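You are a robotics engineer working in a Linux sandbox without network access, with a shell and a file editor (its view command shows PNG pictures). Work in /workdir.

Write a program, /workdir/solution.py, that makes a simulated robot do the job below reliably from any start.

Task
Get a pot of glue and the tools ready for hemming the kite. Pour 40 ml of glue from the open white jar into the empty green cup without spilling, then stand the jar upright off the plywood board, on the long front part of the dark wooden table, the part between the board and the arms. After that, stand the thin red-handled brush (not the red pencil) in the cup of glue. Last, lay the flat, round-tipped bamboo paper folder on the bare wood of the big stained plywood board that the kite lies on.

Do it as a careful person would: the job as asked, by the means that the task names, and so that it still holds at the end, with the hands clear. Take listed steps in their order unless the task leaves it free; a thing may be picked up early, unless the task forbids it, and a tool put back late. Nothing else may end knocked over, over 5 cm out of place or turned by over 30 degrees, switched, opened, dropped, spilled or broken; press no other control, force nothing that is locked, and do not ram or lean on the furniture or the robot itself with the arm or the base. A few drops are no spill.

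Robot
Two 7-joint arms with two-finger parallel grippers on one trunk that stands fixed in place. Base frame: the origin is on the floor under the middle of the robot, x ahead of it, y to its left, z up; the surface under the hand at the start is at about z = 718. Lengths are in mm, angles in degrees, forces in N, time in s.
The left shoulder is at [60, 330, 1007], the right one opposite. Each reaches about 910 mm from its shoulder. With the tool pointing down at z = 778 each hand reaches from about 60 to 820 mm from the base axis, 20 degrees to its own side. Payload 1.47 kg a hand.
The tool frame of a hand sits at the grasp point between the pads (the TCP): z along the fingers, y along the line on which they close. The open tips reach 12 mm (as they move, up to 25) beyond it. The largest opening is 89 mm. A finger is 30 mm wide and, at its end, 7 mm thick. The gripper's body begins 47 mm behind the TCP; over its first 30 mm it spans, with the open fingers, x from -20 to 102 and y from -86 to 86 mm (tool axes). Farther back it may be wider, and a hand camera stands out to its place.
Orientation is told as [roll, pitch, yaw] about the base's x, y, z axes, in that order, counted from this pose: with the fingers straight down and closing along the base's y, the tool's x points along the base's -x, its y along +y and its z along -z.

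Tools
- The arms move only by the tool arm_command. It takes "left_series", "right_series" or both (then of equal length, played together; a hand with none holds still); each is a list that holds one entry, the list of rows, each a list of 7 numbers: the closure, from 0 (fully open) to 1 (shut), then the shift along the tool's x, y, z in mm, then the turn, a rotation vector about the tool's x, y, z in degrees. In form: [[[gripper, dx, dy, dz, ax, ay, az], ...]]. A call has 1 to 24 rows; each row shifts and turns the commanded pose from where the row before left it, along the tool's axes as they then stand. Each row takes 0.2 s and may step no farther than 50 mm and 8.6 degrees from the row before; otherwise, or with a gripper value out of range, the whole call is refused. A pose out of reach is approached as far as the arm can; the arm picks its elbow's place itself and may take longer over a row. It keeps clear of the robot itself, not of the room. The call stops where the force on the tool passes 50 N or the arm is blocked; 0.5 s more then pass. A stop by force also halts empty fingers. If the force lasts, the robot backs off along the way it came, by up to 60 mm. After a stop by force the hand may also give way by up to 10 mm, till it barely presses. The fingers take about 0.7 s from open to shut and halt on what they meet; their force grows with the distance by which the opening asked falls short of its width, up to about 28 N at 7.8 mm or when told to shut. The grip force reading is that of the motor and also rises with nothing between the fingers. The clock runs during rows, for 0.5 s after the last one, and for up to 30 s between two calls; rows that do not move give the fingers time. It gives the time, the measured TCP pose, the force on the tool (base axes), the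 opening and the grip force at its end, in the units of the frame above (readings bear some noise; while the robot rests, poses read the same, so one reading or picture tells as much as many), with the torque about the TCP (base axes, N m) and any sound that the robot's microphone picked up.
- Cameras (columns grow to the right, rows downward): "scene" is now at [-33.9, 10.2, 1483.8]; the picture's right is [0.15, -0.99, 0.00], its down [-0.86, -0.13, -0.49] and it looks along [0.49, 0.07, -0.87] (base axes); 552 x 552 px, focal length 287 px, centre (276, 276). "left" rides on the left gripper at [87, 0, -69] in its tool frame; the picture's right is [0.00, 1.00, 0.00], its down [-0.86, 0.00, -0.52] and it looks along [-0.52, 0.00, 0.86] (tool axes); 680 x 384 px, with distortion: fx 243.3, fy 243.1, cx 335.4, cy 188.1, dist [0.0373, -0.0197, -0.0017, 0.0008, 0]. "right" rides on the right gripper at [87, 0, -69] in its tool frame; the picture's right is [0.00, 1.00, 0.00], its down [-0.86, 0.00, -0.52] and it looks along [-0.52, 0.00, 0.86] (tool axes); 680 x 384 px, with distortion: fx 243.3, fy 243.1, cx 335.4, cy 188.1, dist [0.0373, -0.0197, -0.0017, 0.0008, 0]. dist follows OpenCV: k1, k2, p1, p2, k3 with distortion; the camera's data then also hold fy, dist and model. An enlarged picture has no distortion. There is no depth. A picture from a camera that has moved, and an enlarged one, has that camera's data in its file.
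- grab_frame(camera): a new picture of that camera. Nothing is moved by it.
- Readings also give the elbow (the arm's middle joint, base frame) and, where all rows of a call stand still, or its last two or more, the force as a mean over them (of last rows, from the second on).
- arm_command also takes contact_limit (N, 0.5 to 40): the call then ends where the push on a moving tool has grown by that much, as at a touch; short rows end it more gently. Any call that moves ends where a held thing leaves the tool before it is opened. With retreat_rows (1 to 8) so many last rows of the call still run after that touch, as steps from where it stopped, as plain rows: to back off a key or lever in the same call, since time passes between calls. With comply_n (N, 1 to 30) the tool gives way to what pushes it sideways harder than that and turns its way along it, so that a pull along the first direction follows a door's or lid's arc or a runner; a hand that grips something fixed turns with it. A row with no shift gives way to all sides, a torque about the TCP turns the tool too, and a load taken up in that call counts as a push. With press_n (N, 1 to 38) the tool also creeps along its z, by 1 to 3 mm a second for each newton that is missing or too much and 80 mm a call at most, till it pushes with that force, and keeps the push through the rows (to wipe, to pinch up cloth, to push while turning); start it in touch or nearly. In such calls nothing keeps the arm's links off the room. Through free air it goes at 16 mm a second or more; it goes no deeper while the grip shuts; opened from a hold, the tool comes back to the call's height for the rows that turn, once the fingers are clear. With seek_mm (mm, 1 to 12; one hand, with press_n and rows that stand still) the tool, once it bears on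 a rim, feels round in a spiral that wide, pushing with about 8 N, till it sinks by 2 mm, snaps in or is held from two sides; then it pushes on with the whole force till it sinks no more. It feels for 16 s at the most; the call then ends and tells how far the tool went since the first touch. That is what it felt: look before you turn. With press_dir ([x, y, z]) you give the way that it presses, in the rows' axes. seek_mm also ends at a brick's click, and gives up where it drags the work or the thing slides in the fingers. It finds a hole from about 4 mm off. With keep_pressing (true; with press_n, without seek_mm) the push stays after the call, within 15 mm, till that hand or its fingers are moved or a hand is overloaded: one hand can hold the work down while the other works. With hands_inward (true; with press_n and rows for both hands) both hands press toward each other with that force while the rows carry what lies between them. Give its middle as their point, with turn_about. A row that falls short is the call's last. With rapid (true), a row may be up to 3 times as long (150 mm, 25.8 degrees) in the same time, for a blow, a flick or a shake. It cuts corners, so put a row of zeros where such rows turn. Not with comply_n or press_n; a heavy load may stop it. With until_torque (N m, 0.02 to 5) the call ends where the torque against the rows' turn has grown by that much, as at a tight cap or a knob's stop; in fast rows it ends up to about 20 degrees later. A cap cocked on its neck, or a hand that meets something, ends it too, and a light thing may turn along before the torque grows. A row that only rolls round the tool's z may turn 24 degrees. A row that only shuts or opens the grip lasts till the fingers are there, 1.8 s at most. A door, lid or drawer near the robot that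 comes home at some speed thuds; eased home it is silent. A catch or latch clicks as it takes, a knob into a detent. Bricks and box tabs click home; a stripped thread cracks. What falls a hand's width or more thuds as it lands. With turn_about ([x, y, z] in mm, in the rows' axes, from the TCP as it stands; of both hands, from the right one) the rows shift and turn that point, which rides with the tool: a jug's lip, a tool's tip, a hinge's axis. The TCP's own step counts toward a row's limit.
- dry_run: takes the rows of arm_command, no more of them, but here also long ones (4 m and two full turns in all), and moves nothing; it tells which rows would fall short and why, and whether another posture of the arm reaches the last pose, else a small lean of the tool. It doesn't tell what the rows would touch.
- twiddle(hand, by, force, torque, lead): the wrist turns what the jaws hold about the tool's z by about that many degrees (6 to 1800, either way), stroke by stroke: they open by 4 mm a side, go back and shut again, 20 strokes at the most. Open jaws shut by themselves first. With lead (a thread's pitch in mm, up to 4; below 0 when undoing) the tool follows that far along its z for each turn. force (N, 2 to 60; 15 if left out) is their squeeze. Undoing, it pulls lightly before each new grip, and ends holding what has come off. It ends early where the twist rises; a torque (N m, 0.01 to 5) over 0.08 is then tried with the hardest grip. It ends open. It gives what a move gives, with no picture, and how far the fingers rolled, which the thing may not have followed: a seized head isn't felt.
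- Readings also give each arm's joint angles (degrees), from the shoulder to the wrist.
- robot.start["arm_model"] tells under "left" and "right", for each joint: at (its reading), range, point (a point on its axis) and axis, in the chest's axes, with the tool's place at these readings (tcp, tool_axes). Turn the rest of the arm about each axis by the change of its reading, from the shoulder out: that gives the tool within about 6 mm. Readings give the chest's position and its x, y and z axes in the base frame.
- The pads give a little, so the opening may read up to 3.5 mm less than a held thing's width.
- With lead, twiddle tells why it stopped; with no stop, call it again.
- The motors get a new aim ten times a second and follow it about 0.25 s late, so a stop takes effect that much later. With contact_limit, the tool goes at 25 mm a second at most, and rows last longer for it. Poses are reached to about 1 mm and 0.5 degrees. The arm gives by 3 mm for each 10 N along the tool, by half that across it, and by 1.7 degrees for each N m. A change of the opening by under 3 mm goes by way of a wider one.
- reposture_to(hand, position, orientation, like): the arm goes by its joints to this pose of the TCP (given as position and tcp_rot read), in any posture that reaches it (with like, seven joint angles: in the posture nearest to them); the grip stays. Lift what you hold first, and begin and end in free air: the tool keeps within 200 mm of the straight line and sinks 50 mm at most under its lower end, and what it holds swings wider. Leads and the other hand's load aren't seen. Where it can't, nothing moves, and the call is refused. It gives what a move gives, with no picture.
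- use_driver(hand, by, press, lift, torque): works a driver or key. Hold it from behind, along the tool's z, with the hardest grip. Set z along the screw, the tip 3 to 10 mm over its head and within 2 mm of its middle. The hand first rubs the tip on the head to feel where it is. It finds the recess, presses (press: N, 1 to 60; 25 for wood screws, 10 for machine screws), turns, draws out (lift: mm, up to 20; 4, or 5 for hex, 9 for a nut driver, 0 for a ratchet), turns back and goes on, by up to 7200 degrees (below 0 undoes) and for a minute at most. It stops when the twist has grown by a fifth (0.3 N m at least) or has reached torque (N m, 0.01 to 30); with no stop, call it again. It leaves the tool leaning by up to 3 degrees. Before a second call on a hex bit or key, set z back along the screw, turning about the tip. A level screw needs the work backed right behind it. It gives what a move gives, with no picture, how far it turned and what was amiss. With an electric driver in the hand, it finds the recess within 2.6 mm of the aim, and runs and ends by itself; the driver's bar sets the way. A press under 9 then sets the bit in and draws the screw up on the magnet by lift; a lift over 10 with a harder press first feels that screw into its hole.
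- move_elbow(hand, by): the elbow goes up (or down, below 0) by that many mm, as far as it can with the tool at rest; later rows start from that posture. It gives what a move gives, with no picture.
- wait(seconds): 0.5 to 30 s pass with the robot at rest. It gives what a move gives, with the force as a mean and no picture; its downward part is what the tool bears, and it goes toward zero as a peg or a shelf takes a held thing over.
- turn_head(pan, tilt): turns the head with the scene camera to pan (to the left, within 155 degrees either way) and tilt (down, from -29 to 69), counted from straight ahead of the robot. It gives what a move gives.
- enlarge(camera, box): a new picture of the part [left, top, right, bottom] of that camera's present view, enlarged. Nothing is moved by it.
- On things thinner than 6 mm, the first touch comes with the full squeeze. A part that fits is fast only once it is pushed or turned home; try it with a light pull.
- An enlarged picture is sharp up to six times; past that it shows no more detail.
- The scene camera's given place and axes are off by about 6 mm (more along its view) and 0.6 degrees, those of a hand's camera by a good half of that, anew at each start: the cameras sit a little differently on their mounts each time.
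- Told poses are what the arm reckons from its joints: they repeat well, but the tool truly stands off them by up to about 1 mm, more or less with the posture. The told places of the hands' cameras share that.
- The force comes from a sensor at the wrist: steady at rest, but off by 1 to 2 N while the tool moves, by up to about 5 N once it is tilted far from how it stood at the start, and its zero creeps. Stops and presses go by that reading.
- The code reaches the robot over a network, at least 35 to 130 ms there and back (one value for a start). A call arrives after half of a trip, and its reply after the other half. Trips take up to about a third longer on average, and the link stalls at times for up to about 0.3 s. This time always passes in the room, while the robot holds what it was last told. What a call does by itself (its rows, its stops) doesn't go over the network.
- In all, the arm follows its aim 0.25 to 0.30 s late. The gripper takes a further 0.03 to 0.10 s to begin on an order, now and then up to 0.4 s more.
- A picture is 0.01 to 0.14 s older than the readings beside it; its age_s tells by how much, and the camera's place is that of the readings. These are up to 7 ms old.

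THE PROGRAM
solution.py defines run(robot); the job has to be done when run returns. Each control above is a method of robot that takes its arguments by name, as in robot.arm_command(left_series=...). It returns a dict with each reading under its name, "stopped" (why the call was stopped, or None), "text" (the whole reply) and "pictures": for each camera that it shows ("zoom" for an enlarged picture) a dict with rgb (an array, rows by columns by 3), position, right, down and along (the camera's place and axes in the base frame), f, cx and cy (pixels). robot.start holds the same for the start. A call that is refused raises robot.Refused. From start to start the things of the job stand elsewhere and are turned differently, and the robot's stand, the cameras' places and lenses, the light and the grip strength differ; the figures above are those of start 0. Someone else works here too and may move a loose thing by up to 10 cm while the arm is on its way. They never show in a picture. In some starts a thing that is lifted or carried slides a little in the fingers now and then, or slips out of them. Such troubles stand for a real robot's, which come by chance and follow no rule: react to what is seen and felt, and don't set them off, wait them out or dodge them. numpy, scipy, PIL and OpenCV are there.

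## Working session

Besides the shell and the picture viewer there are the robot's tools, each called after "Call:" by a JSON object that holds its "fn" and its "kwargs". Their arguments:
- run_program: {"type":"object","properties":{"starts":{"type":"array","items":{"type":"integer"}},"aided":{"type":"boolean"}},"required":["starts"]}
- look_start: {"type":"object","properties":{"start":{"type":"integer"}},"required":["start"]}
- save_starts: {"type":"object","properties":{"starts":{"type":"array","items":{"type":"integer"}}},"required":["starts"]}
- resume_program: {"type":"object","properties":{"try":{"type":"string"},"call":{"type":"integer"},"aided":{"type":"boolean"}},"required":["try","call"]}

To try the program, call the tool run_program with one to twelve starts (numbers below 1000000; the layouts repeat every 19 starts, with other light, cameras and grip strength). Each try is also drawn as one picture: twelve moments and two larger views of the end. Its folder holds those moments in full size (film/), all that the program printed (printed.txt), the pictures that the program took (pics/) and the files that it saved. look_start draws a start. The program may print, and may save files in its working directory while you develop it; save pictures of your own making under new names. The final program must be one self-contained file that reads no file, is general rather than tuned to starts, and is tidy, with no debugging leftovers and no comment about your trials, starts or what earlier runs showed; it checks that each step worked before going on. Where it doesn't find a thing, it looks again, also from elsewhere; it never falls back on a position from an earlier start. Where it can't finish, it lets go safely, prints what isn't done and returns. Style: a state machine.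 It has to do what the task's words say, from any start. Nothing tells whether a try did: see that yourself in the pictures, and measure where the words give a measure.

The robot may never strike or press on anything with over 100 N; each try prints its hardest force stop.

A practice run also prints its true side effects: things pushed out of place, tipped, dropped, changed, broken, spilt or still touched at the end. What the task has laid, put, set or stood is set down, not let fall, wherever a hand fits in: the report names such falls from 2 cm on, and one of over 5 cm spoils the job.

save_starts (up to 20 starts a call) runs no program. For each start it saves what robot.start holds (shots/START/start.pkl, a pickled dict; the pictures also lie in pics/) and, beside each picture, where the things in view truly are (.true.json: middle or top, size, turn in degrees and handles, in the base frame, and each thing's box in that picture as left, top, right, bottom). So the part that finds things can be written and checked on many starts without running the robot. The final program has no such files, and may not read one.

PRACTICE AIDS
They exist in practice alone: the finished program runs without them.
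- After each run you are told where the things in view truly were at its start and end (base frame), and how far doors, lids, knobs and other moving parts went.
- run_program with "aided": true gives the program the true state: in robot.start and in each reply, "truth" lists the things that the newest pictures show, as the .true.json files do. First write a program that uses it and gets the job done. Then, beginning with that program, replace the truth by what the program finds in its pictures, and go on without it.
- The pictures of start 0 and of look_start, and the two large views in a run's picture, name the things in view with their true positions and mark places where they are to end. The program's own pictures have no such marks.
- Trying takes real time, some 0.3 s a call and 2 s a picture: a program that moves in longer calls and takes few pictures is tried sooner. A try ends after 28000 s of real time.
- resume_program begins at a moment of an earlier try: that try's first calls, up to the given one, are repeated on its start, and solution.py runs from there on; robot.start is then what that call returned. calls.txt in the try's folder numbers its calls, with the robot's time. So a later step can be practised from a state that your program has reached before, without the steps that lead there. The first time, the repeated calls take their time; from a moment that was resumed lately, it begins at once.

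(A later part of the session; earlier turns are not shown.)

```bash
cd /workdir; cat dev/src/e_job*
```

```text
# ---------------------------------------------------------------- the job

class State(Enum):
    SURVEY = auto()
    TAKE_JAR = auto()
    BRING_JAR = auto()
    POUR = auto()
    CHECK_LEVEL = auto()
    SET_JAR_DOWN = auto()
    TAKE_BRUSH = auto()
    MOVE_BRUSH = auto()
    BRING_BRUSH = auto()
    STAND_BRUSH = auto()
    TAKE_FOLDER = auto()
    LAY_FOLDER = auto()
    RECOVER = auto()
    PUT_BACK = auto()
    GIVE_UP = auto()
    DONE = auto()


Step = namedtuple("Step", "words take carry release")
STEPS = {
    "glue": Step("pour the glue into the cup", State.TAKE_JAR, State.BRING_JAR, State.SET_JAR_DOWN),
    "jar": Step("stand the jar on the table", State.TAKE_JAR, State.SET_JAR_DOWN, State.SET_JAR_DOWN),
    "brush": Step("stand the brush in the cup", State.TAKE_BRUSH, State.BRING_BRUSH, State.PUT_BACK),
    "folder": Step("lay the folder on the board", State.TAKE_FOLDER, State.LAY_FOLDER, State.PUT_BACK),
}

Grip = namedtuple("Grip", "opening width slack")
GRIPS = {"jar": Grip(Arm.FULL_OPENING, 62, 12), "brush": Grip(38, BRUSH_WIDTH, 4.5), "folder": Grip(50, FOLDER_WIDTH, 6)}


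class Job:
    """The state machine: each state is a method that returns the next state."""

    TRIES, TRIES_PER_HOLD = 16, 4

    def __init__(self, robot):
        self.link = Link(robot)
        self.head = Head(self.link)
        self.arms = [Arm(self.link, "right"), Arm(self.link, "left")]
        self.state = State.SURVEY
        self.done = dict.fromkeys(STEPS, False)
        self.tries, self.blocks = Counter(), Counter()
        self.things, self.surfaces = {}, None
        self.held = self.hold = self.grasp = self.grasp_posture = self.lens_error = None
        self.recoveries = 0
        self.heading, self.tilt, self.glue = 0.0, 0.0, 0.0
        self.lean = level(0)

    @property
    def step(self):
        return next((name for name in STEPS if not self.done[name]), None)

    def perform(self, state):
        return getattr(self, state.name.lower())()

    def run(self):
        while self.state is not State.DONE:
            if self.tries[self.step] > self.TRIES:
                self.state = State.GIVE_UP
            try:
                self.state = self.perform(self.state)
            except Setback as setback:
                print(f"{self.state.name}: {setback}")
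                self.tries[self.step] += setback.tries
                self.blocks[self.state] += isinstance(setback, Blocked)
                self.state = STEPS[self.step].release if isinstance(setback, BadHold) else State.RECOVER

    # ---- looking

    def glimpse(self, name, overview):
        """Find a thing in the overview and then in a closer picture from the head; or None."""
        rough = FINDERS[name](overview, WORK_AREA)
        if rough is None:
            return None
        area = square_around(rough.at, 130)
        return FINDERS[name](self.head.look(corners(area, 100)), area)

    def other_views(self):
        """Pictures of the work area part by part: from the head, then from a free hand above it."""
        for area in quarters(WORK_AREA):
            yield self.head.look(corners(area, 100)), area
        for area, arm in product(quarters(WORK_AREA), self.arms):
            middle = area.mean(0)
            pose = arm.viewing_pose(middle, arm.bearing(middle), 70, 400)
            if not (self.held and arm is self.arm) and arm.posture(pose) is not None:
                arm.swing_to(pose, arm.posture(pose))
                picture = arm.look(corners(area, 100))
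                arm.park()
                yield picture, area

    def locate(self, name, overview):
        findings = (FINDERS[name](picture, area) for picture, area in self.other_views())
        thing = self.glimpse(name, overview) or next(filter(None, findings), None)
        if thing is None:
            raise Lost(f"the {name} was not found")
        self.things[name] = thing
        return thing

    def confirm(self, name, reach, others=()):
        """Find a thing again with the hand's camera, and the others too where they show."""
        area = square_around(self.things[name].at, reach + 100)
        picture = self.arm.look(corners(area, 100))
        seen = FINDERS[name](picture, area)
        if seen is None:
            raise Blocked(f"the {name} does not show where it was")
        if apart(seen.at, self.things[name].at) > reach:
            raise Setback(f"the {name} has moved")
        self.things[name] = seen
        for other in others:
            near = FINDERS[other](picture, square_around(self.things[other].at, 35))
            self.things[other] = near or self.things[other]
        return seen

    def align_head(self, cup):
        """Correct the head camera's place by the cup, which the hand has just seen from close by."""
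        area = square_around(cup.at, 70)
        seen = find_cup(self.head.look(corners(area, 100)), area)
        if seen and apart(seen.at, cup.at) < 40:
            self.head.correction += cup.at - seen.at

    def survey(self):
        """Look over the table with the arms out of the way, check what is done and choose what comes next."""
        for arm in self.arms:
            arm.park()
        self.head.aim(WORK_AREA.mean(0))
        overview = self.head.look(corners(WORK_AREA, 100))
        self.surfaces = Surfaces(overview)
        cup, jar = self.locate("cup", overview), self.locate("jar", overview)
        self.done["jar"] = self.done["jar"] and self.surfaces.is_on_table(jar)
        if self.done["glue"]:
            self.done["brush"] = is_brush_in_cup(self.head.look(corners(square_around(cup.at, 60), 150)), cup)
        if self.step == "brush":
            self.locate("brush", overview)
        if self.step in ("folder", None):
            folder = self.locate("folder", overview)
            self.done["folder"] = self.done["folder"] and self.surfaces.is_on_board(folder)
        else:
            self.things["folder"] = self.glimpse("folder", overview)
        if self.step is None:
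            print(f"All done; the cup holds about {self.glue:.0f} ml of glue.")
            return State.DONE
        self.tries[self.step] += 1
        return STEPS[self.step].take

    # ---- choosing a way

    def columns(self, with_jar=True):
        """What stands up from the table, as upright columns; the cup comes first."""
        cup, jar = self.things["cup"].at, self.things["jar"].at
        columns = [(*cup[:2], CUP_RIM, TABLE_Z + CUP_HEIGHT)] + self.surfaces.columns()
        if with_jar:
            columns.append((*jar[:2], JAR_RADIUS, BOARD_Z + JAR_HEIGHT))
        if self.done["brush"]:
            columns += [(*(cup + out * self.lean)[:2], 0.3 * out, TABLE_Z + 50 + 1.25 * out) for out in (40, 60, 80)]
        return columns

    def pick(self, routes, from_here):
        """The best route, or a later one if moves of this state were blocked before; or None."""
        usable = (found for found in routes if found and (not from_here or found.arm.can_follow(found.poses)))
        best = list(islice(usable, 1 + self.blocks[self.state]))
        return best[self.blocks[self.state] % len(best)] if best else None

    def choose(self, routes, from_here=True):
        found = self.pick(routes, from_here)
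        if found is None:
            raise NoWay("no way was found")
        return found

    # ---- taking and holding

    def is_holding(self, name):
        return self.arm.closure == 1 and abs(self.arm.opening - GRIPS[name].width) < GRIPS[name].slack

    def check_hold(self):
        if not self.is_holding(self.held):
            raise Setback(f"the {self.held} has left the fingers")

    def grip(self, name):
        self.arm.set_opening(0)
        if not self.is_holding(name):
            raise Setback(f"the fingers did not close on the {name}")
        self.grasp, self.grasp_posture, self.recoveries = self.arm.pose, self.arm.joints, 0

    def lift(self, name):
        self.held = name
        self.arm.move(shifted(self.grasp, 15 * UP), step=5)
        self.check_hold()
        self.arm.move(shifted(self.grasp, CARRY_HEIGHT * UP), step=15)
        self.check_hold()

    def let_go(self):
        self.arm.set_opening(GRIPS[self.held].opening)
        self.held = None

    def plan_from_above(self, name, approaches, onward):
        """Bring an open hand over the thing and plan the grasp from what that hand sees."""
        def routes(arms, postures):
            return take_routes(arms, postures, approaches, GRIPS[name].opening, self.columns(name != "jar"), onward)

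        for _ in range(2):
            found = self.choose(routes(self.arms, [None, None]), from_here=False)
            if found.arm is not self.arm:
                self.arm.park()
            self.arm = found.arm
            self.arm.swing_to(found.poses[0], found.first_posture)
            self.arm.set_opening(GRIPS[name].opening)
            self.confirm(name, 120, [other for other in ("cup", "jar") if other != name])
            found = self.pick(routes([self.arm], [self.arm.joints]), from_here=True)
            if found:
                return found.poses
        raise Blocked(f"the {name} cannot be reached")

    def close_in(self, name, approaches, onward):
        """Come near the thing in stages, making sure at each that it is still there; give the grasp."""
        lookout, *stages, grasp = self.plan_from_above(name, approaches, onward)
        planned = seen = self.things[name]
        self.arm.move(lookout, shifted(stages[0], 30 * UP))
        for stage in stages:
            self.arm.move(shifted(stage, seen.at - planned.at), step=15, contact_limit=4)
            seen = self.confirm(name, 14)
            agreement = 1.0 if name == "jar" else seen.along @ planned.along
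            if (abs(agreement) if name == "folder" else agreement) < 0.97:
                raise Setback(f"the {name} has turned")
        return shifted(grasp, seen.at - planned.at)

    def pick_up_flat(self, name, approaches, onward):
        """Feel for the surface beside a flat thing, pinch it and lift it a little."""
        opening, width, _ = GRIPS[name]
        grasp = self.close_in(name, lambda arm: approaches(arm, self.things[name], opening), onward)
        self.arm.move(shifted(grasp, 15 * UP), step=15)
        self.arm.touch_down(grasp.p[2], 7)
        self.arm.move(shifted(self.arm.pose, (finger_reach(width) - finger_reach(opening) + 1.2) * UP))
        self.grip(name)
        self.lift(name)

    def take_to_board(self, name):
        """Pick up a flat thing so that it can be laid on the board."""
        places = self.surfaces.places_on_board()
        self.pick_up_flat(name, middle_approaches, lambda arm, posture, lifted: board_routes(
            arm, posture, lifted, middle_hold(lifted, self.things[name]), places, self.columns()))
        self.hold = middle_hold(self.arm.pose, self.things[name])

    def lay_on_board(self):
        arm = self.arm
        routes = board_routes(arm, arm.joints, arm.pose, self.hold, self.surfaces.places_on_board(), self.columns())
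        *way, down, away = self.choose(routes).poses
        arm.move(*way, shifted(down, 14 * UP), step=25, turn=7)
        self.check_hold()
        arm.touch_down(down.p[2], 8)
        self.check_hold()
        arm.move(shifted(arm.pose, 0.7 * UP))
        self.let_go()
        arm.move(shifted(arm.pose, 30 * UP), step=10)
        arm.move(away)

    # ---- the glue

    def see_jar(self):
        """How the jar sits in the fingers, allowing for the camera's error; or None."""
        pose = self.arm.pose
        picture = self.arm.look(in_room(pose, list(product((25, 65), (-42, 42), (-55, 25)))))
        return find_held_jar(picture, Pose(in_room(pose, self.lens_error), pose.R))

    def follow_jar(self):
        """Make sure that the jar is held and follow it if it has slid or turned; tell whether its mouth showed."""
        self.check_hold()
        hold = self.see_jar()
        if hold and np.linalg.norm(hold.point - self.hold.point) > 5.5:
            self.tilt -= 2 + max(0.0, hold.dip - self.hold.dip)
            self.hold = hold
        return hold is not None

    def watch_jar(self):
        """Make sure that the jar is held well enough for pouring."""
        if not self.follow_jar() or np.linalg.norm(self.hold.point - JAR_HOLD.point) > 12:
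            raise BadHold("the jar has slid in the fingers")

    def pour_routes(self, arm, posture, start):
        return pour_routes(arm, posture, start, self.hold, self.things["cup"], self.columns(with_jar=False))

    def take_jar(self):
        self.hold, self.lens_error = JAR_HOLD, np.zeros(3)
        grasp = self.close_in("jar", lambda arm: jar_approaches(arm, self.things["jar"]), self.pour_routes)
        self.arm.move(grasp, step=10, contact_limit=4)
        self.grip("jar")
        seen = self.see_jar()
        if seen is None or np.linalg.norm(seen.point - JAR_HOLD.point) > 15:
            raise Setback("the jar does not stand in the middle of the fingers")
        self.lens_error = seen.point - JAR_HOLD.point
        self.lift("jar")
        return STEPS[self.step].carry

    def tilt_jar(self, *tilts, turn, higher=0.0):
        poses = [pour_pose(self.hold, self.things["cup"], self.heading, tilt, higher) for tilt in tilts]
        self.arm.move(*poses, step=20, turn=turn)

    def read_level(self):
        """Measure the glue in the cup, which must still stand under the jar; tell whether the level showed."""
        expected = self.things["cup"].at + CUP_HEIGHT * UP
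        picture = self.arm.look(circle(expected, CUP_RIM + 10, around(12)))
        rim = find_rim(picture, expected)
        if rim is None or apart(rim, expected) > 13:
            raise Setback("the cup is not where it was")
        glue = glue_in_cup(picture, rim)
        if glue is not None:
            self.glue = glue
        return glue is not None

    def bring_jar(self):
        arm = self.arm
        self.watch_jar()
        poses = self.choose(self.pour_routes(arm, arm.joints, arm.pose)).poses
        self.heading = facing(poses[-1])
        arm.move(*poses[:-len(POURING)], step=25, turn=7)
        self.watch_jar()
        self.confirm("cup", 120)
        self.tilt_jar(DRY_TILT, turn=5, higher=30)
        self.confirm("cup", 20)
        self.tilt_jar(DRY_TILT, turn=4)
        self.watch_jar()
        self.confirm("cup", 12)
        self.read_level()
        self.tilt = max(FIRST_TILT, self.tilt) - 6
        return State.POUR if self.glue < GLUE_ML - 3 else State.CHECK_LEVEL

    def pour(self):
        """Tilt a little farther, by less as the amount is neared, and let the glue run."""
        lead_in = [tilt for tilt in (70, 80) if dip_of(self.arm.pose) - self.hold.dip + 2 < tilt < self.tilt]
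        if lead_in:
            self.tilt_jar(*lead_in, turn=4)
        self.tilt += float(np.clip((GLUE_ML + 2.5 - self.glue) / ML_PER_DEGREE, 0.6, 6))
        self.tilt_jar(self.tilt, turn=1.5)
        self.link.wait(np.interp(self.tilt, [FIRST_TILT, FIRST_TILT + 10], [1.5, 4.5]))
        self.watch_jar()
        more = self.read_level() and self.glue < GLUE_ML and self.tilt < LAST_TILT
        return State.POUR if more else State.CHECK_LEVEL

    def check_level(self):
        """Stop the flow and measure the glue at rest."""
        tilt = dip_of(self.arm.pose) - self.hold.dip
        self.tilt_jar(*[back for back in (80, 70) if back < tilt], DRY_TILT, turn=4)
        self.link.wait(1.5)
        if not self.read_level():
            raise Setback("the level of the glue does not show")
        if self.glue < GLUE_ML - 3:
            if self.tilt < LAST_TILT:
                return State.POUR
            print("The jar gives no more glue.")
            return State.GIVE_UP
        self.done["glue"] = True
        return State.SET_JAR_DOWN

    def right_jar(self):
        """Bring the jar upright with its lip staying over the same spot, so that drips follow the rest."""
        pose = self.arm.pose
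        tilt = dip_of(pose) - self.hold.dip
        lip = in_room(pose, lip_of(self.hold).point)
        higher = max(0.0, lip[2] - TABLE_Z - lip_height(tilt))
        spot = Thing(at_height(lip, TABLE_Z))
        if tilt > 25:
            self.arm.move(*[pour_pose(self.hold, spot, facing(pose), back, max(higher, 15 * (back < 60)))
                            for back in (80, 62, 50, 30, 0) if back < tilt - 2], step=25, turn=5)
            self.link.wait(1.5)

    def jar_down_routes(self):
        """To the table's front part once the glue is poured; till then rather back to where the jar stood."""
        arm, columns = self.arm, self.columns(with_jar=False)
        spots = self.surfaces.places_for_jar(self.things["cup"], self.things["folder"], arm.side)
        places = [(spot, facing(arm.pose) + turn) for spot, turn in product(spots, (0, -25, 25, -50))]
        onward = jar_down_routes(arm, self.hold, places, columns, 35)
        back = jar_down_routes(arm, self.hold, [(self.things["jar"].at, facing(self.grasp))], columns, 0)
        return chain(onward, back) if self.done["glue"] else chain(back, onward)

    def set_jar_down(self):
        arm = self.arm
        self.right_jar()
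        self.follow_jar()
        *way, down, _, _ = self.choose(self.jar_down_routes()).poses
        mouth = in_room(down, self.hold.point)
        arm.move(*way, step=25, turn=6)
        is_known = self.follow_jar()
        down = held_pose(self.hold, mouth, facing(down), 0)
        if is_known:
            arm.move(shifted(down, 18 * UP), step=12, turn=4)
        arm.touch_down(down.p[2], 12 if is_known else CARRY_HEIGHT)
        self.check_hold()
        self.let_go()
        self.done["jar"] = self.done["glue"]
        arm.move(backed_off(arm.pose, 85), step=15)
        arm.move(raised(arm.pose, FREE_Z))
        return State.SURVEY

    # ---- the brush

    def brush_routes(self, arm, posture, start, hold):
        return brush_routes(arm, posture, start, hold, self.things["cup"], self.things["folder"], self.columns())

    def watch_brush(self):
        """Make sure that the brush is held and measure how; give the picture."""
        self.check_hold()
        pose = self.arm.pose
        picture = self.arm.look(in_room(pose, list(product((75, -200), (-40, 40), [BRUSH_DEPTH]))))
        hold = find_held_brush(picture, pose)
        if hold is None:
            raise BadHold("the brush does not lie well in the fingers")
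        self.hold = hold
        return picture

    def take_brush(self):
        try:
            self.pick_up_flat("brush", handle_approaches,
                              lambda arm, posture, lifted: self.brush_routes(arm, posture, lifted, brush_hold(lifted)))
        except NoWay:
            return State.MOVE_BRUSH
        return State.BRING_BRUSH

    def move_brush(self):
        """Lay a brush that cannot be taken by the end of its handle where it can."""
        self.take_to_board("brush")
        self.lay_on_board()
        return State.SURVEY

    def bring_brush(self):
        arm = self.arm
        self.watch_brush()
        poses = self.choose(self.brush_routes(arm, arm.joints, arm.pose, self.hold)).poses
        self.heading = facing(poses[-1])
        arm.move(*poses[:-5], step=25, turn=7)
        self.check_hold()
        self.align_head(self.confirm("cup", 120))
        return State.STAND_BRUSH

    def stand_brush(self):
        arm = self.arm

        def poses(stages):
            return brush_poses(self.hold, self.things["cup"], self.heading, stages)

        self.watch_brush()
        arm.move(*poses(BRUSH_TO_RIM), step=25, turn=6)
        if not is_cup_under_brush(self.watch_brush(), arm.pose):
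            raise Setback("the cup is not under the brush")
        self.lean = level(self.heading)
        arm.move(*poses(BRUSH_TO_RIM[-1:] + BRUSH_TO_FLOOR), step=8, contact_limit=4)
        self.check_hold()
        self.let_go()
        arm.move(backed_off(arm.pose, 70), step=15)
        arm.move(raised(arm.pose, FREE_Z))
        return State.SURVEY

    # ---- the folder

    def take_folder(self):
        self.take_to_board("folder")
        return State.LAY_FOLDER

    def lay_folder(self):
        self.lay_on_board()
        self.done["folder"] = True
        return State.SURVEY

    # ---- when something goes wrong

    def withdraw(self):
        """Bring the hand, with what it still holds, up into free air."""
        arm = self.arm
        if self.held and not self.is_holding(self.held):
            self.held = None
        if self.held == "jar":
            self.right_jar()
        if not self.held and arm.closure == 1 and arm.opening > 1.5:
            arm.set_opening(min(Arm.FULL_OPENING, arm.opening + 30))
        if not self.held and arm.pose.p[2] < FREE_Z - 50:
            arm.move(backed_off(arm.pose, 50), step=15)
        if arm.pose.p[2] < FREE_Z - 5:
            arm.move(raised(arm.pose, FREE_Z), step=20)

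    def step_aside(self):
        """Carry what is held toward the arm's own side, so that the head sees the cup."""
        arm = self.arm
        goals = (shifted(arm.pose, 200 * level(arm.side * angle)) for angle in (90, 130, 50, 170))
        found = self.pick((route(arm, [goal], arm.joints) for goal in goals), from_here=True)
        if found and apart(arm.pose.p, self.things["cup"].at) < 200:
            arm.move(*found.poses, step=25)

    def recover(self):
        """Get clear; then start the step afresh, or go on with what is still held."""
        self.recoveries += 1
        self.withdraw()
        if not self.held:
            return State.SURVEY
        if self.recoveries > self.TRIES_PER_HOLD:
            return STEPS[self.step].release
        if self.step in ("glue", "brush"):
            self.step_aside()
            self.locate("cup", self.head.look(corners(WORK_AREA, 100)))
        return STEPS[self.step].carry

    def put_back(self):
        """Lay the flat thing down where it was taken from and let go of it."""
        arm = self.arm
        if apart(arm.pose.p, self.grasp.p) > 10:
            self.withdraw()
            above = arm.above(self.grasp)
            routes = carry_routes(arm, arm.joints, arm.pose, [[above]], hand_spheres(arm.opening), self.columns())
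            found = self.pick(routes, from_here=True)
            if found:
                arm.move(*found.poses, step=25, turn=6)
            else:
                arm.swing_to(above, self.grasp_posture)
        arm.move(shifted(self.grasp, 35 * UP), step=20)
        arm.touch_down(self.grasp.p[2], 12)
        arm.set_opening(arm.opening + 30)
        self.held = None
        return State.RECOVER

    def give_up(self):
        print("Not done: " + "; ".join(STEPS[name].words for name in STEPS if not self.done[name]))
        try:
            if self.held and self.is_holding(self.held):
                self.perform(STEPS[self.step].release)
            self.withdraw()
        except Setback as setback:
            print(f"The hand could not be cleared: {setback}")
        return State.DONE


def run(robot):
    Job(robot).run()
```

```bash
cd /workdir; cat dev/src/b_see*; cat dev/src/z_log.py dev/src/z_fault.py dev/mk.sh dev/ed.py
```

```text
# ---------------------------------------------------------------- pictures

class Picture:
    """A pinhole picture that is sampled at points of the room."""

    def __init__(self, shot):
        self.rgb = np.asarray(shot["rgb"], np.float32)
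        self.position = np.array(shot["position"], float)
        self.axes = np.column_stack([shot["right"], shot["down"], shot["along"]]).astype(float)
        self.f = float(shot["f"])
        self.centre = np.array([shot["cx"], shot["cy"]], float)

    def project(self, points):
        local = (np.asarray(points) - self.position) @ self.axes
        return self.centre + self.f * local[..., :2] / np.maximum(local[..., 2:], 1.0)

    def shows(self, points):
        uv = self.project(points)
        return np.all((uv > 1) & (uv < np.array(self.rgb.shape[1::-1]) - 2), -1)

    def behind(self, point, z):
        """The point at the height z that lies in the same line of sight."""
        return self.position + (point - self.position) * (z - self.position[2]) / (point[2] - self.position[2])

    def sample(self, points):
        """The colours at a grid of points; outside the picture they are those of its border."""
        uv = np.clip(self.project(points), -9, 2000).astype(np.float32)
        return cv2.remap(self.rgb, uv, None, cv2.INTER_LINEAR, borderMode=cv2.BORDER_REPLICATE)


def redness(rgb):
    """About 0.8 for the brush, 0.2 for wood, 0 for paper and glue, -0.8 for the cup."""
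    return np.log((rgb[..., 0] + 4) / (rgb[..., 1] + 4))


def yellowness(rgb):
    """About 0.3 for wood and bamboo, 0 for paper, metal, the jar and the cup."""
    return np.log((rgb[..., 1] + 4) / (rgb[..., 2] + 4))


def paleness(rgb):
    return np.log(rgb[..., 2] + 8)


def greenness(rgb):
    """From 0 to 1: how much a colour is the cup's."""
    return np.clip((-0.1 - redness(rgb)) / 0.35, 0, 1) * np.clip((0.27 - abs(yellowness(rgb))) / 0.1, 0, 1)


def is_red(rgb):
    return (redness(rgb) > 0.5) & (yellowness(rgb) < 0.55) & (rgb[..., 0] > 30)


def grid(centre, along, halves, step):
    """A level rectangle of points: rows follow each other along `along`, columns to its left."""
    a, b = (np.arange(-round(half / step), round(half / step) + 1) * step for half in halves)
    return centre + a[:, None, None] * along + b[:, None] * np.cross(UP, along)


def chart(area, z, step):
    return grid(at_height(area.mean(0), z), level(0), (area[1] - area[0])[:2] / 2, step)


def ring_mean(image, inner, outer, step):
    reach = math.ceil(outer / step)
    radius = np.hypot(*np.mgrid[-reach:reach + 1, -reach:reach + 1]) * step
    kernel = ((radius >= inner) & (radius <= outer)).astype(np.float32)
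    return cv2.filter2D(image.astype(np.float32), -1, kernel / kernel.sum(), borderType=cv2.BORDER_CONSTANT)


def peak(score):
    return np.unravel_index(np.argmax(score), score.shape)


def steepest_rise(profiles, positions, blur):
    """Where each profile rises most steeply, and by how much it rises there."""
    slope = ndimage.gaussian_filter1d(profiles, blur, axis=1, order=1, mode="nearest")
    at = np.clip(slope.argmax(1), 1, len(positions) - 2)
    before, top, after = (slope[np.arange(len(slope)), at + k] for k in (-1, 0, 1))
    fraction = np.clip((after - before) / np.maximum(2 * (2 * top - before - after), 1e-9), -1, 1)
    return np.interp(at + fraction, np.arange(len(positions)), positions), top * blur * 2.5


def fit_circle(picture, channel, least, centre, radius, reaches):
    """Fit a level circle to the edge where the channel rises outward; give its centre and the share seen.

    The circle's distance from the camera follows from its size in the picture.
    """
    angles = around(90)
    outward = circle(np.zeros(3), 1.0, angles)
    share, expected = 0.0, np.linalg.norm(centre - picture.position)
    for reach in reaches:
        distance = np.linalg.norm(centre - picture.position)
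        radii = radius + np.linspace(-reach, reach, 41)
        points = centre + radii[:, None] * outward[:, None]
        blur = max(0.5, distance / picture.f) * 20 / reach
        edge, rise = steepest_rise(channel(picture.sample(points)), radii, min(blur, 8))
        good = (rise > least) & (abs(edge - radius) < 0.9 * reach) & picture.shows(points).all(1)
        if good.sum() < 20:
            return centre, 0.0
        found = (edge[:, None] * outward)[good, :2]

        def misfit(v):
            return np.linalg.norm(found - v[:2], axis=1) - radius - v[2]

        shift = least_squares(misfit, np.zeros(3), loss="cauchy", f_scale=0.12 * reach).x
        share = np.sum(abs(misfit(shift)) < 1.3) / len(angles)
        centre = picture.position + (centre + [*shift[:2], 0] - picture.position) * radius / (radius + shift[2])
    return centre, share * (abs(np.linalg.norm(centre - picture.position) / expected - 1) < 0.15)


# ---------------------------------------------------------------- the things

def find_rim(picture, near):
    rim, share = fit_circle(picture, lambda rgb: -greenness(rgb), 0.35, near, CUP_RIM, (9, 5, 3))
    return rim if share > 0.3 else None


def find_cup(picture, area):
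    """A green ring at the height of the rim, with no green around its far side."""
    points = chart(area, TABLE_Z + CUP_HEIGHT, 2)
    green = greenness(picture.sample(points)) * picture.shows(points)
    score = ring_mean(green, 31, 36, 2) - 0.6 * ring_mean(green, 41, 47, 2)
    best = peak(score)
    rim = find_rim(picture, points[best]) if score[best] > 0.35 else None
    return None if rim is None else Thing(picture.behind(rim, TABLE_Z + CUP_HEIGHT) - CUP_HEIGHT * UP)


def jar_likeness(picture, mouths):
    """How well a white ring around a grey hollow shows at each of the places."""
    angles = around(16)
    shape = np.vstack([circle(np.zeros(3), radius, angles) for radius in (JAR_MOUTH - 2.3, 18.0, 8.0)])
    rgb = picture.sample(mouths[:, None] + shape)
    ring, hollow = paleness(rgb[:, :16]), paleness(rgb[:, 16:32])
    tint = np.maximum(abs(redness(rgb) - 0.02) - 0.09, 0) + np.maximum(abs(yellowness(rgb) - 0.06) - 0.13, 0)
    darkness = np.maximum(np.median(ring, 1) - np.median(paleness(rgb[:, 16:]), 1) - 1.3, 0)
    return np.sort(np.clip(ring - hollow, -0.3, 0.5), 1)[:, :12].mean(1) - 5 * tint.mean(1) - darkness


def find_jar(picture, area):
    points = chart(area, BOARD_Z + JAR_HEIGHT - 1, 2)
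    rgb = picture.sample(points)
    white = (rgb[..., 2] > 95) & (yellowness(rgb) < 0.17) & (abs(redness(rgb)) < 0.17) & picture.shows(points)
    mouths = points[ring_mean(white, 23, 29, 2) > 0.6]
    if not len(mouths):
        return None
    score = np.concatenate([jar_likeness(picture, part) for part in np.array_split(mouths, 1 + len(mouths) // 20000)])
    if score.max() < 0.1:
        return None
    mouth, share = fit_circle(picture, paleness, 0.12, mouths[score.argmax()], JAR_BORE, (5, 3))
    return Thing(picture.behind(mouth, BOARD_Z - 1 + JAR_HEIGHT) - JAR_HEIGHT * UP) if share > 0.4 else None


def ferrule_likeness(picture, end, outward):
    """How well a grey ferrule and tan bristles go on from an end of the red handle."""
    def colour(ahead, aside):
        patch = grid(end + ahead * outward + aside * np.cross(UP, outward), outward, (5, 2), 1)
        return np.median(picture.sample(patch), (0, 1))

    def standing_out(ahead):
        return min(np.abs(np.log((colour(ahead, 0) + 4) / (colour(ahead, aside) + 4))).max() for aside in (-12, 12))

    ferrule, bristles = colour(9, 0), colour(27, 0)
    grey = 0.2 - abs(yellowness(ferrule) - 0.02) - abs(redness(ferrule) - 0.02)
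    tan = min(yellowness(bristles) - 0.1, redness(bristles), 0.3 - redness(bristles), paleness(bristles) - 3.8)
    return min(grey, 0.15) + min(tan, 0.05) + 0.3 * min(standing_out(9), 0.3) + 0.3 * min(standing_out(27), 0.2)


def find_brush(picture, area):
    """A thin red rod, no longer than the handle, with a ferrule and bristles at one end."""
    points = chart(area, BOARD_Z + 4, 1)
    rgb = cv2.GaussianBlur(picture.sample(points), (0, 0), 1)
    red = is_red(rgb) & picture.shows(points)
    labels, _ = ndimage.label(cv2.dilate(red.astype(np.uint8), np.ones((7, 7), np.uint8)))
    brushes = []
    for number, box in enumerate(ndimage.find_objects(labels), 1):
        rod = points[box][red[box] & (labels[box] == number)]
        if len(rod) < 120:
            continue
        middle = rod.mean(0)
        along, across, _ = np.linalg.svd(rod - middle, full_matrices=False)[2]
        low, high = np.percentile((rod - middle) @ along, [0.3, 99.7])
        if 40 < high - low < BRUSH_HANDLE + 12 and np.std((rod - middle) @ across) < 4:
            for end, outward in ((middle + high * along, along), (middle + low * along, -along)):
                likeness = ferrule_likeness(picture, end, outward)
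                if likeness > 0.05:
                    brush = Thing(end - (BRUSH_HANDLE - BRUSH_LENGTH / 2) * outward, outward)
                    brushes.append((likeness + (high - low) / 1000, brush))
    return max(brushes, key=lambda brush: brush[0])[1] if brushes else None


def best_bar(picture, area, headings, step):
    """The best match of a tan bar of the folder's size that is paler than what lies around it."""
    best, bar = -np.inf, None
    half = np.linalg.norm(area[1] - area[0]) / 2 + FOLDER_LENGTH / 2
    for heading in headings:
        points = grid(at_height(area.mean(0), BOARD_Z + 5), level(heading), (half, half), step)
        rgb = picture.sample(points)

        def mean(image, length, width):
            return cv2.blur(image, (int(width / step) // 2 * 2 + 1, int(length / step) // 2 * 2 + 1))

        def at(image, along, aside=0):
            return np.roll(image, (-round(along / step), -round(aside / step)), (0, 1))

        pale = paleness(rgb)
        inside, line, cross = mean(pale, 24, 14), mean(pale, 24, 3), mean(pale, 5, 8)
        flank = np.minimum(inside - np.maximum(at(line, 0, 14), at(line, 0, -14)), 0.6)
        flanks = np.sort([at(flank, along) for along in (-48, -24, 0, 24, 48)], 0)
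        ends = np.minimum([at(cross, way * 68) - at(cross, way * 80) for way in (-1, 1)], 0.6)
        colour = mean(rgb, 120, 12)
        tint = np.maximum(abs(yellowness(colour) - 0.27) - 0.1, 0) + np.maximum(abs(redness(colour) - 0.13) - 0.1, 0)
        sharp = mean(at(line, 0, 8) + at(line, 0, -8) - at(line, 0, 14) - at(line, 0, -14), 100, 1)
        score = 0.6 * flanks[:3].mean(0) + 0.4 * ends.mean(0) + 0.05 * sharp - 5 * tint
        within = np.all((points[..., :2] >= area[0, :2]) & (points[..., :2] <= area[1, :2]), -1)
        score[~(within & picture.shows(points))] = -np.inf
        if score.max() > best:
            best, bar = score.max(), Thing(points[peak(score)], level(heading))
    return best, bar


def find_folder(picture, area):
    _, bar = best_bar(picture, area, range(0, 180, 6), 2.8)
    if bar is None:
        return None
    score, bar = best_bar(picture, square_around(bar.at, 10), heading_of(bar.along) + np.arange(-4.5, 5, 1.5), 1)
    return bar if score > 0.12 else None


FINDERS = {"cup": find_cup, "jar": find_jar, "brush": find_brush, "folder": find_folder}


# ---------------------------------------------------------------- glue, holds and surfaces

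def cup_bore(z):
    return CUP_BORE_FLOOR + (z - CUP_FLOOR) * (CUP_BORE_TOP - CUP_BORE_FLOOR) / (CUP_HEIGHT - CUP_FLOOR)


def glue_in_cup(picture, rim):
    """The millilitres in the cup, from the height at which the pale glue meets the wall; None if unclear."""
    def wall(z, angles):
        return circle(rim, cup_bore(z), angles) + (z - CUP_HEIGHT)[..., None] * UP

    angles, heights = around(90), np.arange(-4, 40, 0.25)
    darkness = -np.log(picture.sample(wall(*np.meshgrid(heights, angles)))[..., 0] + 15)
    edge, rise = steepest_rise(darkness, heights, 4)
    found, outward = wall(edge, angles), circle(np.zeros(3), 1.0, angles)
    sight = picture.position - found
    sight /= sight[:, 2:]
    slant = cup_bore(1.0) - cup_bore(0.0) - np.sum(sight * outward, 1)
    past_rim = np.linalg.norm(found + sight * (CUP_HEIGHT - edge)[:, None] - rim, axis=1) < CUP_BORE_TOP - 2
    under_green = greenness(picture.sample(wall(edge + 35, angles)[None]))[0] > 0.3
    good = past_rim & under_green & picture.shows(found) & (rise > 0.12) & (slant > 0.1) & (abs(edge - 18) < 20)
    if good.sum() < 12:
        return None

    def misfit(v):
        off = ((edge - v[0]) * slant - outward[:, :2] @ v[1:])[good] / 0.3
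        return np.r_[np.sign(off) * np.sqrt(np.log1p(off ** 2)) / 3, v[1:] / 0.25]

    z = least_squares(misfit, [np.median(edge[good]), 0, 0]).x[0]
    return max(0.0, math.pi * cup_bore((z + CUP_FLOOR) / 2) ** 2 * (z - CUP_FLOOR) / 1000)


def is_brush_in_cup(picture, cup):
    """Whether the red handle shows in the cup's opening."""
    points = chart(square_around(cup.at, CUP_RIM), TABLE_Z + CUP_HEIGHT, 1)
    inside = np.linalg.norm(points[..., :2] - cup.at[:2], axis=-1) < CUP_BORE_TOP - 2
    return np.sum(is_red(picture.sample(points)) & inside) > 25


def find_held_jar(picture, pose):
    """The hold of a jar by the middle of its mouth, its axis running through the TCP; or None."""
    radii = np.array([JAR_BORE - 1.5, JAR_BORE + 1.5, JAR_MOUTH - 1.5, JAR_MOUTH + 1.5])
    rings = circle(np.zeros(3), radii[:, None], around(24)).reshape(-1, 3)

    def best(dips, asides, heights):
        options = []
        for dip in dips:
            axes = tool_axes(0, dip)
            mouths = np.array(list(product([0], asides, heights)))
            pale = paleness(picture.sample(in_room(pose, (mouths[:, None] + rings) @ axes))).reshape(-1, 4, 24)
            edges = np.clip(pale[:, 1] - pale[:, 0], -0.2, 0.4) + np.clip(pale[:, 2] - pale[:, 3], -0.2, 0.4)
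            score = edges.mean(1)
            options.append((score.max(), dip, *mouths[score.argmax(), 1:]))
        return max(options)

    _, dip, aside, height = best(JAR_GRIP_DIP + np.arange(-30, 31, 2), np.arange(-8, 9, 1.6), np.arange(4, 66, 2.0))
    near = np.linspace(-2, 2, 9)
    score, dip, aside, height = best(dip + near, aside + near, height + near)
    return Hold(np.array([0, aside, height]) @ tool_axes(0, dip), dip) if score > 0.35 else None


def gap_strip(pose):
    """The strip between the finger tips along which a pinched brush runs: its x values and its points."""
    xs = np.arange(-190.0, 90.0)
    return xs, in_room(pose, [[(x, y, BRUSH_DEPTH) for y in range(-14, 15)] for x in xs])


def find_held_brush(picture, pose):
    """The hold of the brush by its tip, from where the ends of its handle show between the fingers; or None."""
    xs, strip = gap_strip(pose)
    red = (np.sum(is_red(picture.sample(strip)), 1) >= 3) & picture.shows(strip[:, 14])
    total = np.cumsum(red - 0.4)
    last = np.argmax(total - np.minimum.accumulate(total))
    first = np.argmin(total[:last + 1])
    if last - first < 70:
        return None
    eye = in_tool(pose, picture.position)
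    seen = np.array([[xs[first] + 0.5, 0, BRUSH_DEPTH], [xs[last] + 0.5, 0, BRUSH_DEPTH]]) - eye

    def along(grip, dip, distances):
        return [0, 0, BRUSH_DEPTH] + np.outer(grip - np.array(distances), tool_axes(0, dip)[2])

    grip, dip = least_squares(lambda v: np.cross(along(*v, (BRUSH_HANDLE, 0)) - eye, seen)[:, 1], [BRUSH_GRIP, 0]).x
    return Hold(along(grip, dip, [BRUSH_LENGTH])[0], dip) if 5 < grip < 58 and abs(dip) < 25 else None


def is_cup_under_brush(picture, pose):
    """Whether the cup's green shows between the fingers on both sides of the brush's lower end."""
    xs, strip = gap_strip(pose)
    green = greenness(picture.sample(strip[(xs > -130) & (xs < -85)])) > 0.3
    return min(green[:, :14].mean(), green[:, 15:].mean()) > 0.1


class Surfaces:
    """Where the table and the board are bare, from a picture of the whole work area."""

    STEP = 4

    def __init__(self, picture):
        self.points = chart(WORK_AREA, TABLE_Z + 1, self.STEP)
        rgb = cv2.medianBlur(picture.sample(self.points), 3)
        red, yellow, light = redness(rgb), yellowness(rgb), rgb[..., 1]
        light = light / np.median(light[self.points[..., 0] < FRONT_PART])
        seen = picture.shows(self.points)
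        wood = seen & (red > 0) & (red < 0.5) & (yellow > 0.13) & (yellow < 0.7)
        self.table = self.mended(seen & (red > 0.05) & (red < 0.5) & (light > 0.55) & (light < 1.6))
        self.stain = seen & (red <= 0) & (light > 0.9) & ((light < 2.4) | (yellow > 0.13))
        self.board = self.mended(wood & (light > 1.55) | self.stain)
        self.black = ndimage.binary_opening(seen & (light < 0.5), np.ones((7, 7)))

    @staticmethod
    def mended(mask):
        return ~ndimage.binary_opening(~mask, np.ones((3, 3)))

    def at(self, image, points):
        cells = (points[..., :2] - self.points[0, 0, :2]) / self.STEP
        return ndimage.map_coordinates(image.astype(float), np.moveaxis(cells, -1, 0), order=1)

    def room(self, mask, points):
        """How far the points lie inside the mask."""
        return self.at(ndimage.distance_transform_edt(np.pad(mask, 1))[1:-1, 1:-1] * self.STEP, points)

    def columns(self):
        """Black things, which may stand up from the table, as upright columns."""
        return [(x, y, 10, TABLE_Z + 45) for x, y, _ in self.points[::5, ::5][self.black[::5, ::5]]]

    def is_on_table(self, jar):
        return jar.at[0] < FRONT_PART and self.at(self.table, circle(jar.at, JAR_RADIUS + 16, around(36))).mean() > 0.3

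    def is_on_board(self, folder):
        frame = grid(folder.at, folder.along, (FOLDER_LENGTH / 2 + 8, FOLDER_WIDTH / 2 + 10), 3)
        return self.at(self.board, np.vstack([frame[0], frame[-1], frame[:, 0], frame[:, -1]])).mean() > 0.95

    def places_for_jar(self, cup, folder, side):
        """Bare places on the table's front part, beyond the cup and away from the folder; the best first."""
        def cost(place):
            crowding = max(0, 170 - apart(place, cup.at)) + (max(0, 215 - apart(place, folder.at)) if folder else 0)
            return apart(place, cup.at + [-80, -190 * side, 0]) + 5 * crowding

        places = self.points[::8, ::8].reshape(-1, 3) - UP
        free = (self.room(self.table, places) > 65) & (places[:, 0] < FRONT_PART - 65)
        return sorted(places[free], key=cost)[:16]

    def places_on_board(self):
        """Places on the board's bare wood, well away from its edges and from what lies on it; the best first."""
        middles, options = self.points[::5, ::5].reshape(-1, 3), []
        for heading in range(0, 180, 30):
            bars = middles[:, None] + np.linspace(-0.5, 0.5, 11)[:, None] * FOLDER_LENGTH * level(heading)
            room = self.room(self.board, bars).min(1)
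            stained = np.clip(35 - self.room(~self.stain, bars), 0, 25).mean(1)
            score = np.minimum(room, 55) - 2 * stained - 0.2 * np.maximum(bars[..., 0].max(1) - 740, 0)
            options += [(score[i], Thing(at_height(middles[i], BOARD_Z), level(heading))) for i in np.flatnonzero(room > 28)]
        places = []
        for _, place in sorted(options, key=lambda option: -option[0]):
            if all(apart(place.at, other.at) > 35 or place.along @ other.along < 0.99 for other in places):
                places.append(place)
        return places[:16]
# ================= logging scaffolding (practice only)
import json, os, builtins, time as _time
def print(*a):
    with open("dbg.txt", "a") as f:
        builtins.print(*a, file=f)
    if not str(a[0]).startswith(" ") and not (len(a) > 1 and a[1] == "call"):
        builtins.print(*[str(x)[:90] for x in a])
NAMES = {"jar": "glue jar", "cup": "rinse cup", "brush": "glue brush", "folder": "bamboo paper folder"}
TRUTH = {}
LOG = []
CUR = {"n": 0}
_call = Link.call
def call(self, control, **arguments):
    CUR["n"] += 1
    reply = _call(self, control, **arguments)
    if reply.get("stopped"):
        print("   stop", CUR["n"], control, reply["stopped"][:75], reply[JOB.arm.name + "_position"], reply[JOB.arm.name + "_contact_force"])
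    if control == "dry_run" and "every row" not in reply["text"]:
        print("   dry", CUR["n"], reply["text"][:250])
    for line in reply["text"].split("\n"):
        if "sound" in line or "heard" in line:
            print("   ", CUR["n"], line)
    if reply.get("pictures"):
        seen = {t["name"]: t for t in reply.get("truth", [])}
        for k, n in NAMES.items():
            if n in seen:
                old = TRUTH.get(n)
                if old and JOB.held != k and np.linalg.norm(np.array(old["centre"]) - seen[n]["centre"]) > 2:
                    print("   moved", CUR["n"], JOB.state.name, k, old["centre"], old["yaw"], "->", seen[n]["centre"], seen[n]["yaw"], seen[n]["tilt"])
        TRUTH.update(seen)
        LOG.append(dict(n=CUR["n"], state=JOB.state.name, held=JOB.held, arm=JOB.arm.name, camera=arguments.get("camera"), done=int(sum(JOB.done.values())),
                        p=JOB.arm.pose.p.tolist(), R=JOB.arm.pose.R.tolist(), opening=JOB.arm.opening, time=self.readings["time"],
                        truth={k: seen.get(n) for k, n in {**NAMES, "board": "plywood work board"}.items()}))
        json.dump(LOG, open("log.json", "w"))
    return reply
Link.call = call
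def spy(name, after):
    f = getattr(Job, name)
    def wrapped(self, *a, **k):
        r = f(self, *a, **k)
        after(self, r, *a)
        return r
    setattr(Job, name, wrapped)
def err(name, thing):
    t = TRUTH.get(NAMES[name])
    return (thing.at[:2] - (t["centre"][:2] if t else 0)).round(1) if thing else None
for _n, _f in list(FINDERS.items()):
    def _w(picture, area, f=_f, n=_n):
        r = f(picture, area)
        LOG[-1].setdefault("finds", []).append([n, area.tolist(), None if r is None else r.at.tolist()])
        json.dump(LOG, open("log.json", "w"))
        return r
    FINDERS[_n] = _w
spy("confirm", lambda self, r, name, *a: print("   confirm", CUR["n"], name, err(name, r)))
spy("glimpse", lambda self, r, name, *a: print("   glimpse", CUR["n"], name, err(name, r)))
spy("align_head", lambda self, r, *a: print("   head", self.head.correction.round(1)))
def after_level(self, r):
    LOG[-1]["tag"] = f"{self.state.name[:4]} {self.tilt:.1f} {self.glue:.1f}"
    print("   level", CUR["n"], self.state.name, f"tilt {self.tilt:.1f} true", TRUTH.get("glue jar", {}).get("tilt"), f"ml {self.glue:.1f}", r, "hold", self.hold.point.round(1), round(self.hold.dip, 1))
spy("read_level", after_level)
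spy("watch_brush", lambda self, r: print("   brush", CUR["n"], self.hold.point.round(1), round(self.hold.dip, 1)))
spy("take_jar", lambda self, r: print("   lens error", self.lens_error.round(1)))
def after_jar(self, r):
    t = TRUTH.get("glue jar")
    print("   jar", CUR["n"], r and (r.point.round(1).tolist(), round(float(r.dip))), t and (in_tool(self.arm.pose, t["centre"]).round().tolist(), round(dip_of(self.arm.pose) - t["tilt"])))
spy("see_jar", after_jar)
for state in State:
    if state is not State.DONE:
        def wrapped(self, f=getattr(Job, state.name.lower()), state=state):
            print(state.name, "call", CUR["n"], "t", self.link.readings["time"], "cpu", round(_time.process_time()), self.arm.name, np.round(self.arm.reading("joint angles")).astype(int).tolist(), "w", self.arm.opening)
            return f(self)
        setattr(Job, state.name.lower(), wrapped)
def run(robot):
    global JOB
    JOB = Job(robot)
    JOB.run()
    print("END t", JOB.link.readings["time"])
# ================= fault injection (practice only): exercises the recovery states
PLANS = {(528, 60): ["lifted", "midpour", "brush_noway", "brush_badhold"], (417, 80): ["lookout", "cup_hidden", "cup_hidden_brush", "giveup_folder"]}
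FAULTS = []
def once(tag):
    if tag in FAULTS:
        FAULTS.remove(tag); print("   FAULT", tag); return True
def before(name, hook):
    f = getattr(Job, name)
    def wrapped(self, *a, **k):
        hook(self, *a)
        return f(self, *a, **k)
    setattr(Job, name, wrapped)
def h_watch(self):
    near = apart(self.arm.pose.p, self.grasp.p) < 20
    if (near and once("lifted")) or (not near and once("lookout")) or (self.glue > 20 and once("midpour")):
        raise BadHold("injected")
before("watch_jar", h_watch)
def h_confirm(self, name, reach, *a):
    if name == "cup" and ((reach == 20 and once("cup_hidden")) or (self.held == "brush" and once("cup_hidden_brush"))):
        raise Blocked("injected")
before("confirm", h_confirm)
def h_flat(self, name, approaches, onward):
    if name == "brush" and once("brush_noway"): raise NoWay("injected")
before("pick_up_flat", h_flat)
def h_brush(self):
    if self.state is State.STAND_BRUSH and self.arm.pose.p[2] > 930 and once("brush_badhold"): raise BadHold("injected")
before("watch_brush", h_brush)
def h_lay(self):
    if self.held == "folder" and once("giveup_folder"):
        self.arm.move(shifted(self.arm.pose, np.array([-40, -60, 0]))); self.tries["folder"] = 99; raise Setback("injected")
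before("lay_on_board", h_lay)
_run = run
def run(robot):
    for t in robot.start.get("truth", []):
        if t["name"] == "rinse cup": FAULTS.extend(PLANS.get((round(t["centre"][0]), round(t["centre"][1])), []))
    _run(robot)
#!/bin/bash
cd /workdir/dev/src; F="a_head.py b_see.py c_arm.py d_plan.py e_job.py"; for x in "$@"; do F="$F $x.py"; done
python3 - $F <<'PY'
import sys
parts=[open(f).read().strip('\n') for f in sys.argv[1:]]
open('/workdir/solution.py','w').write('\n\n\n'.join(parts)+'\n')
PY
python3 -m py_compile /workdir/solution.py && wc -l /workdir/solution.py; rm -rf /workdir/__pycache__
def sub(name, pairs):
    path='/workdir/dev/src/'+name+'.py'
    s=open(path).read()
    for a,b in pairs:
        if isinstance(a,tuple):
            i=s.index(a[0]); j=s.index(a[1],i+1); s=s[:i]+b+s[j:]
            continue
        assert s.count(a)==1,(path,a,s.count(a))
        s=s.replace(a,b)
    open(path,'w').write(s)
```

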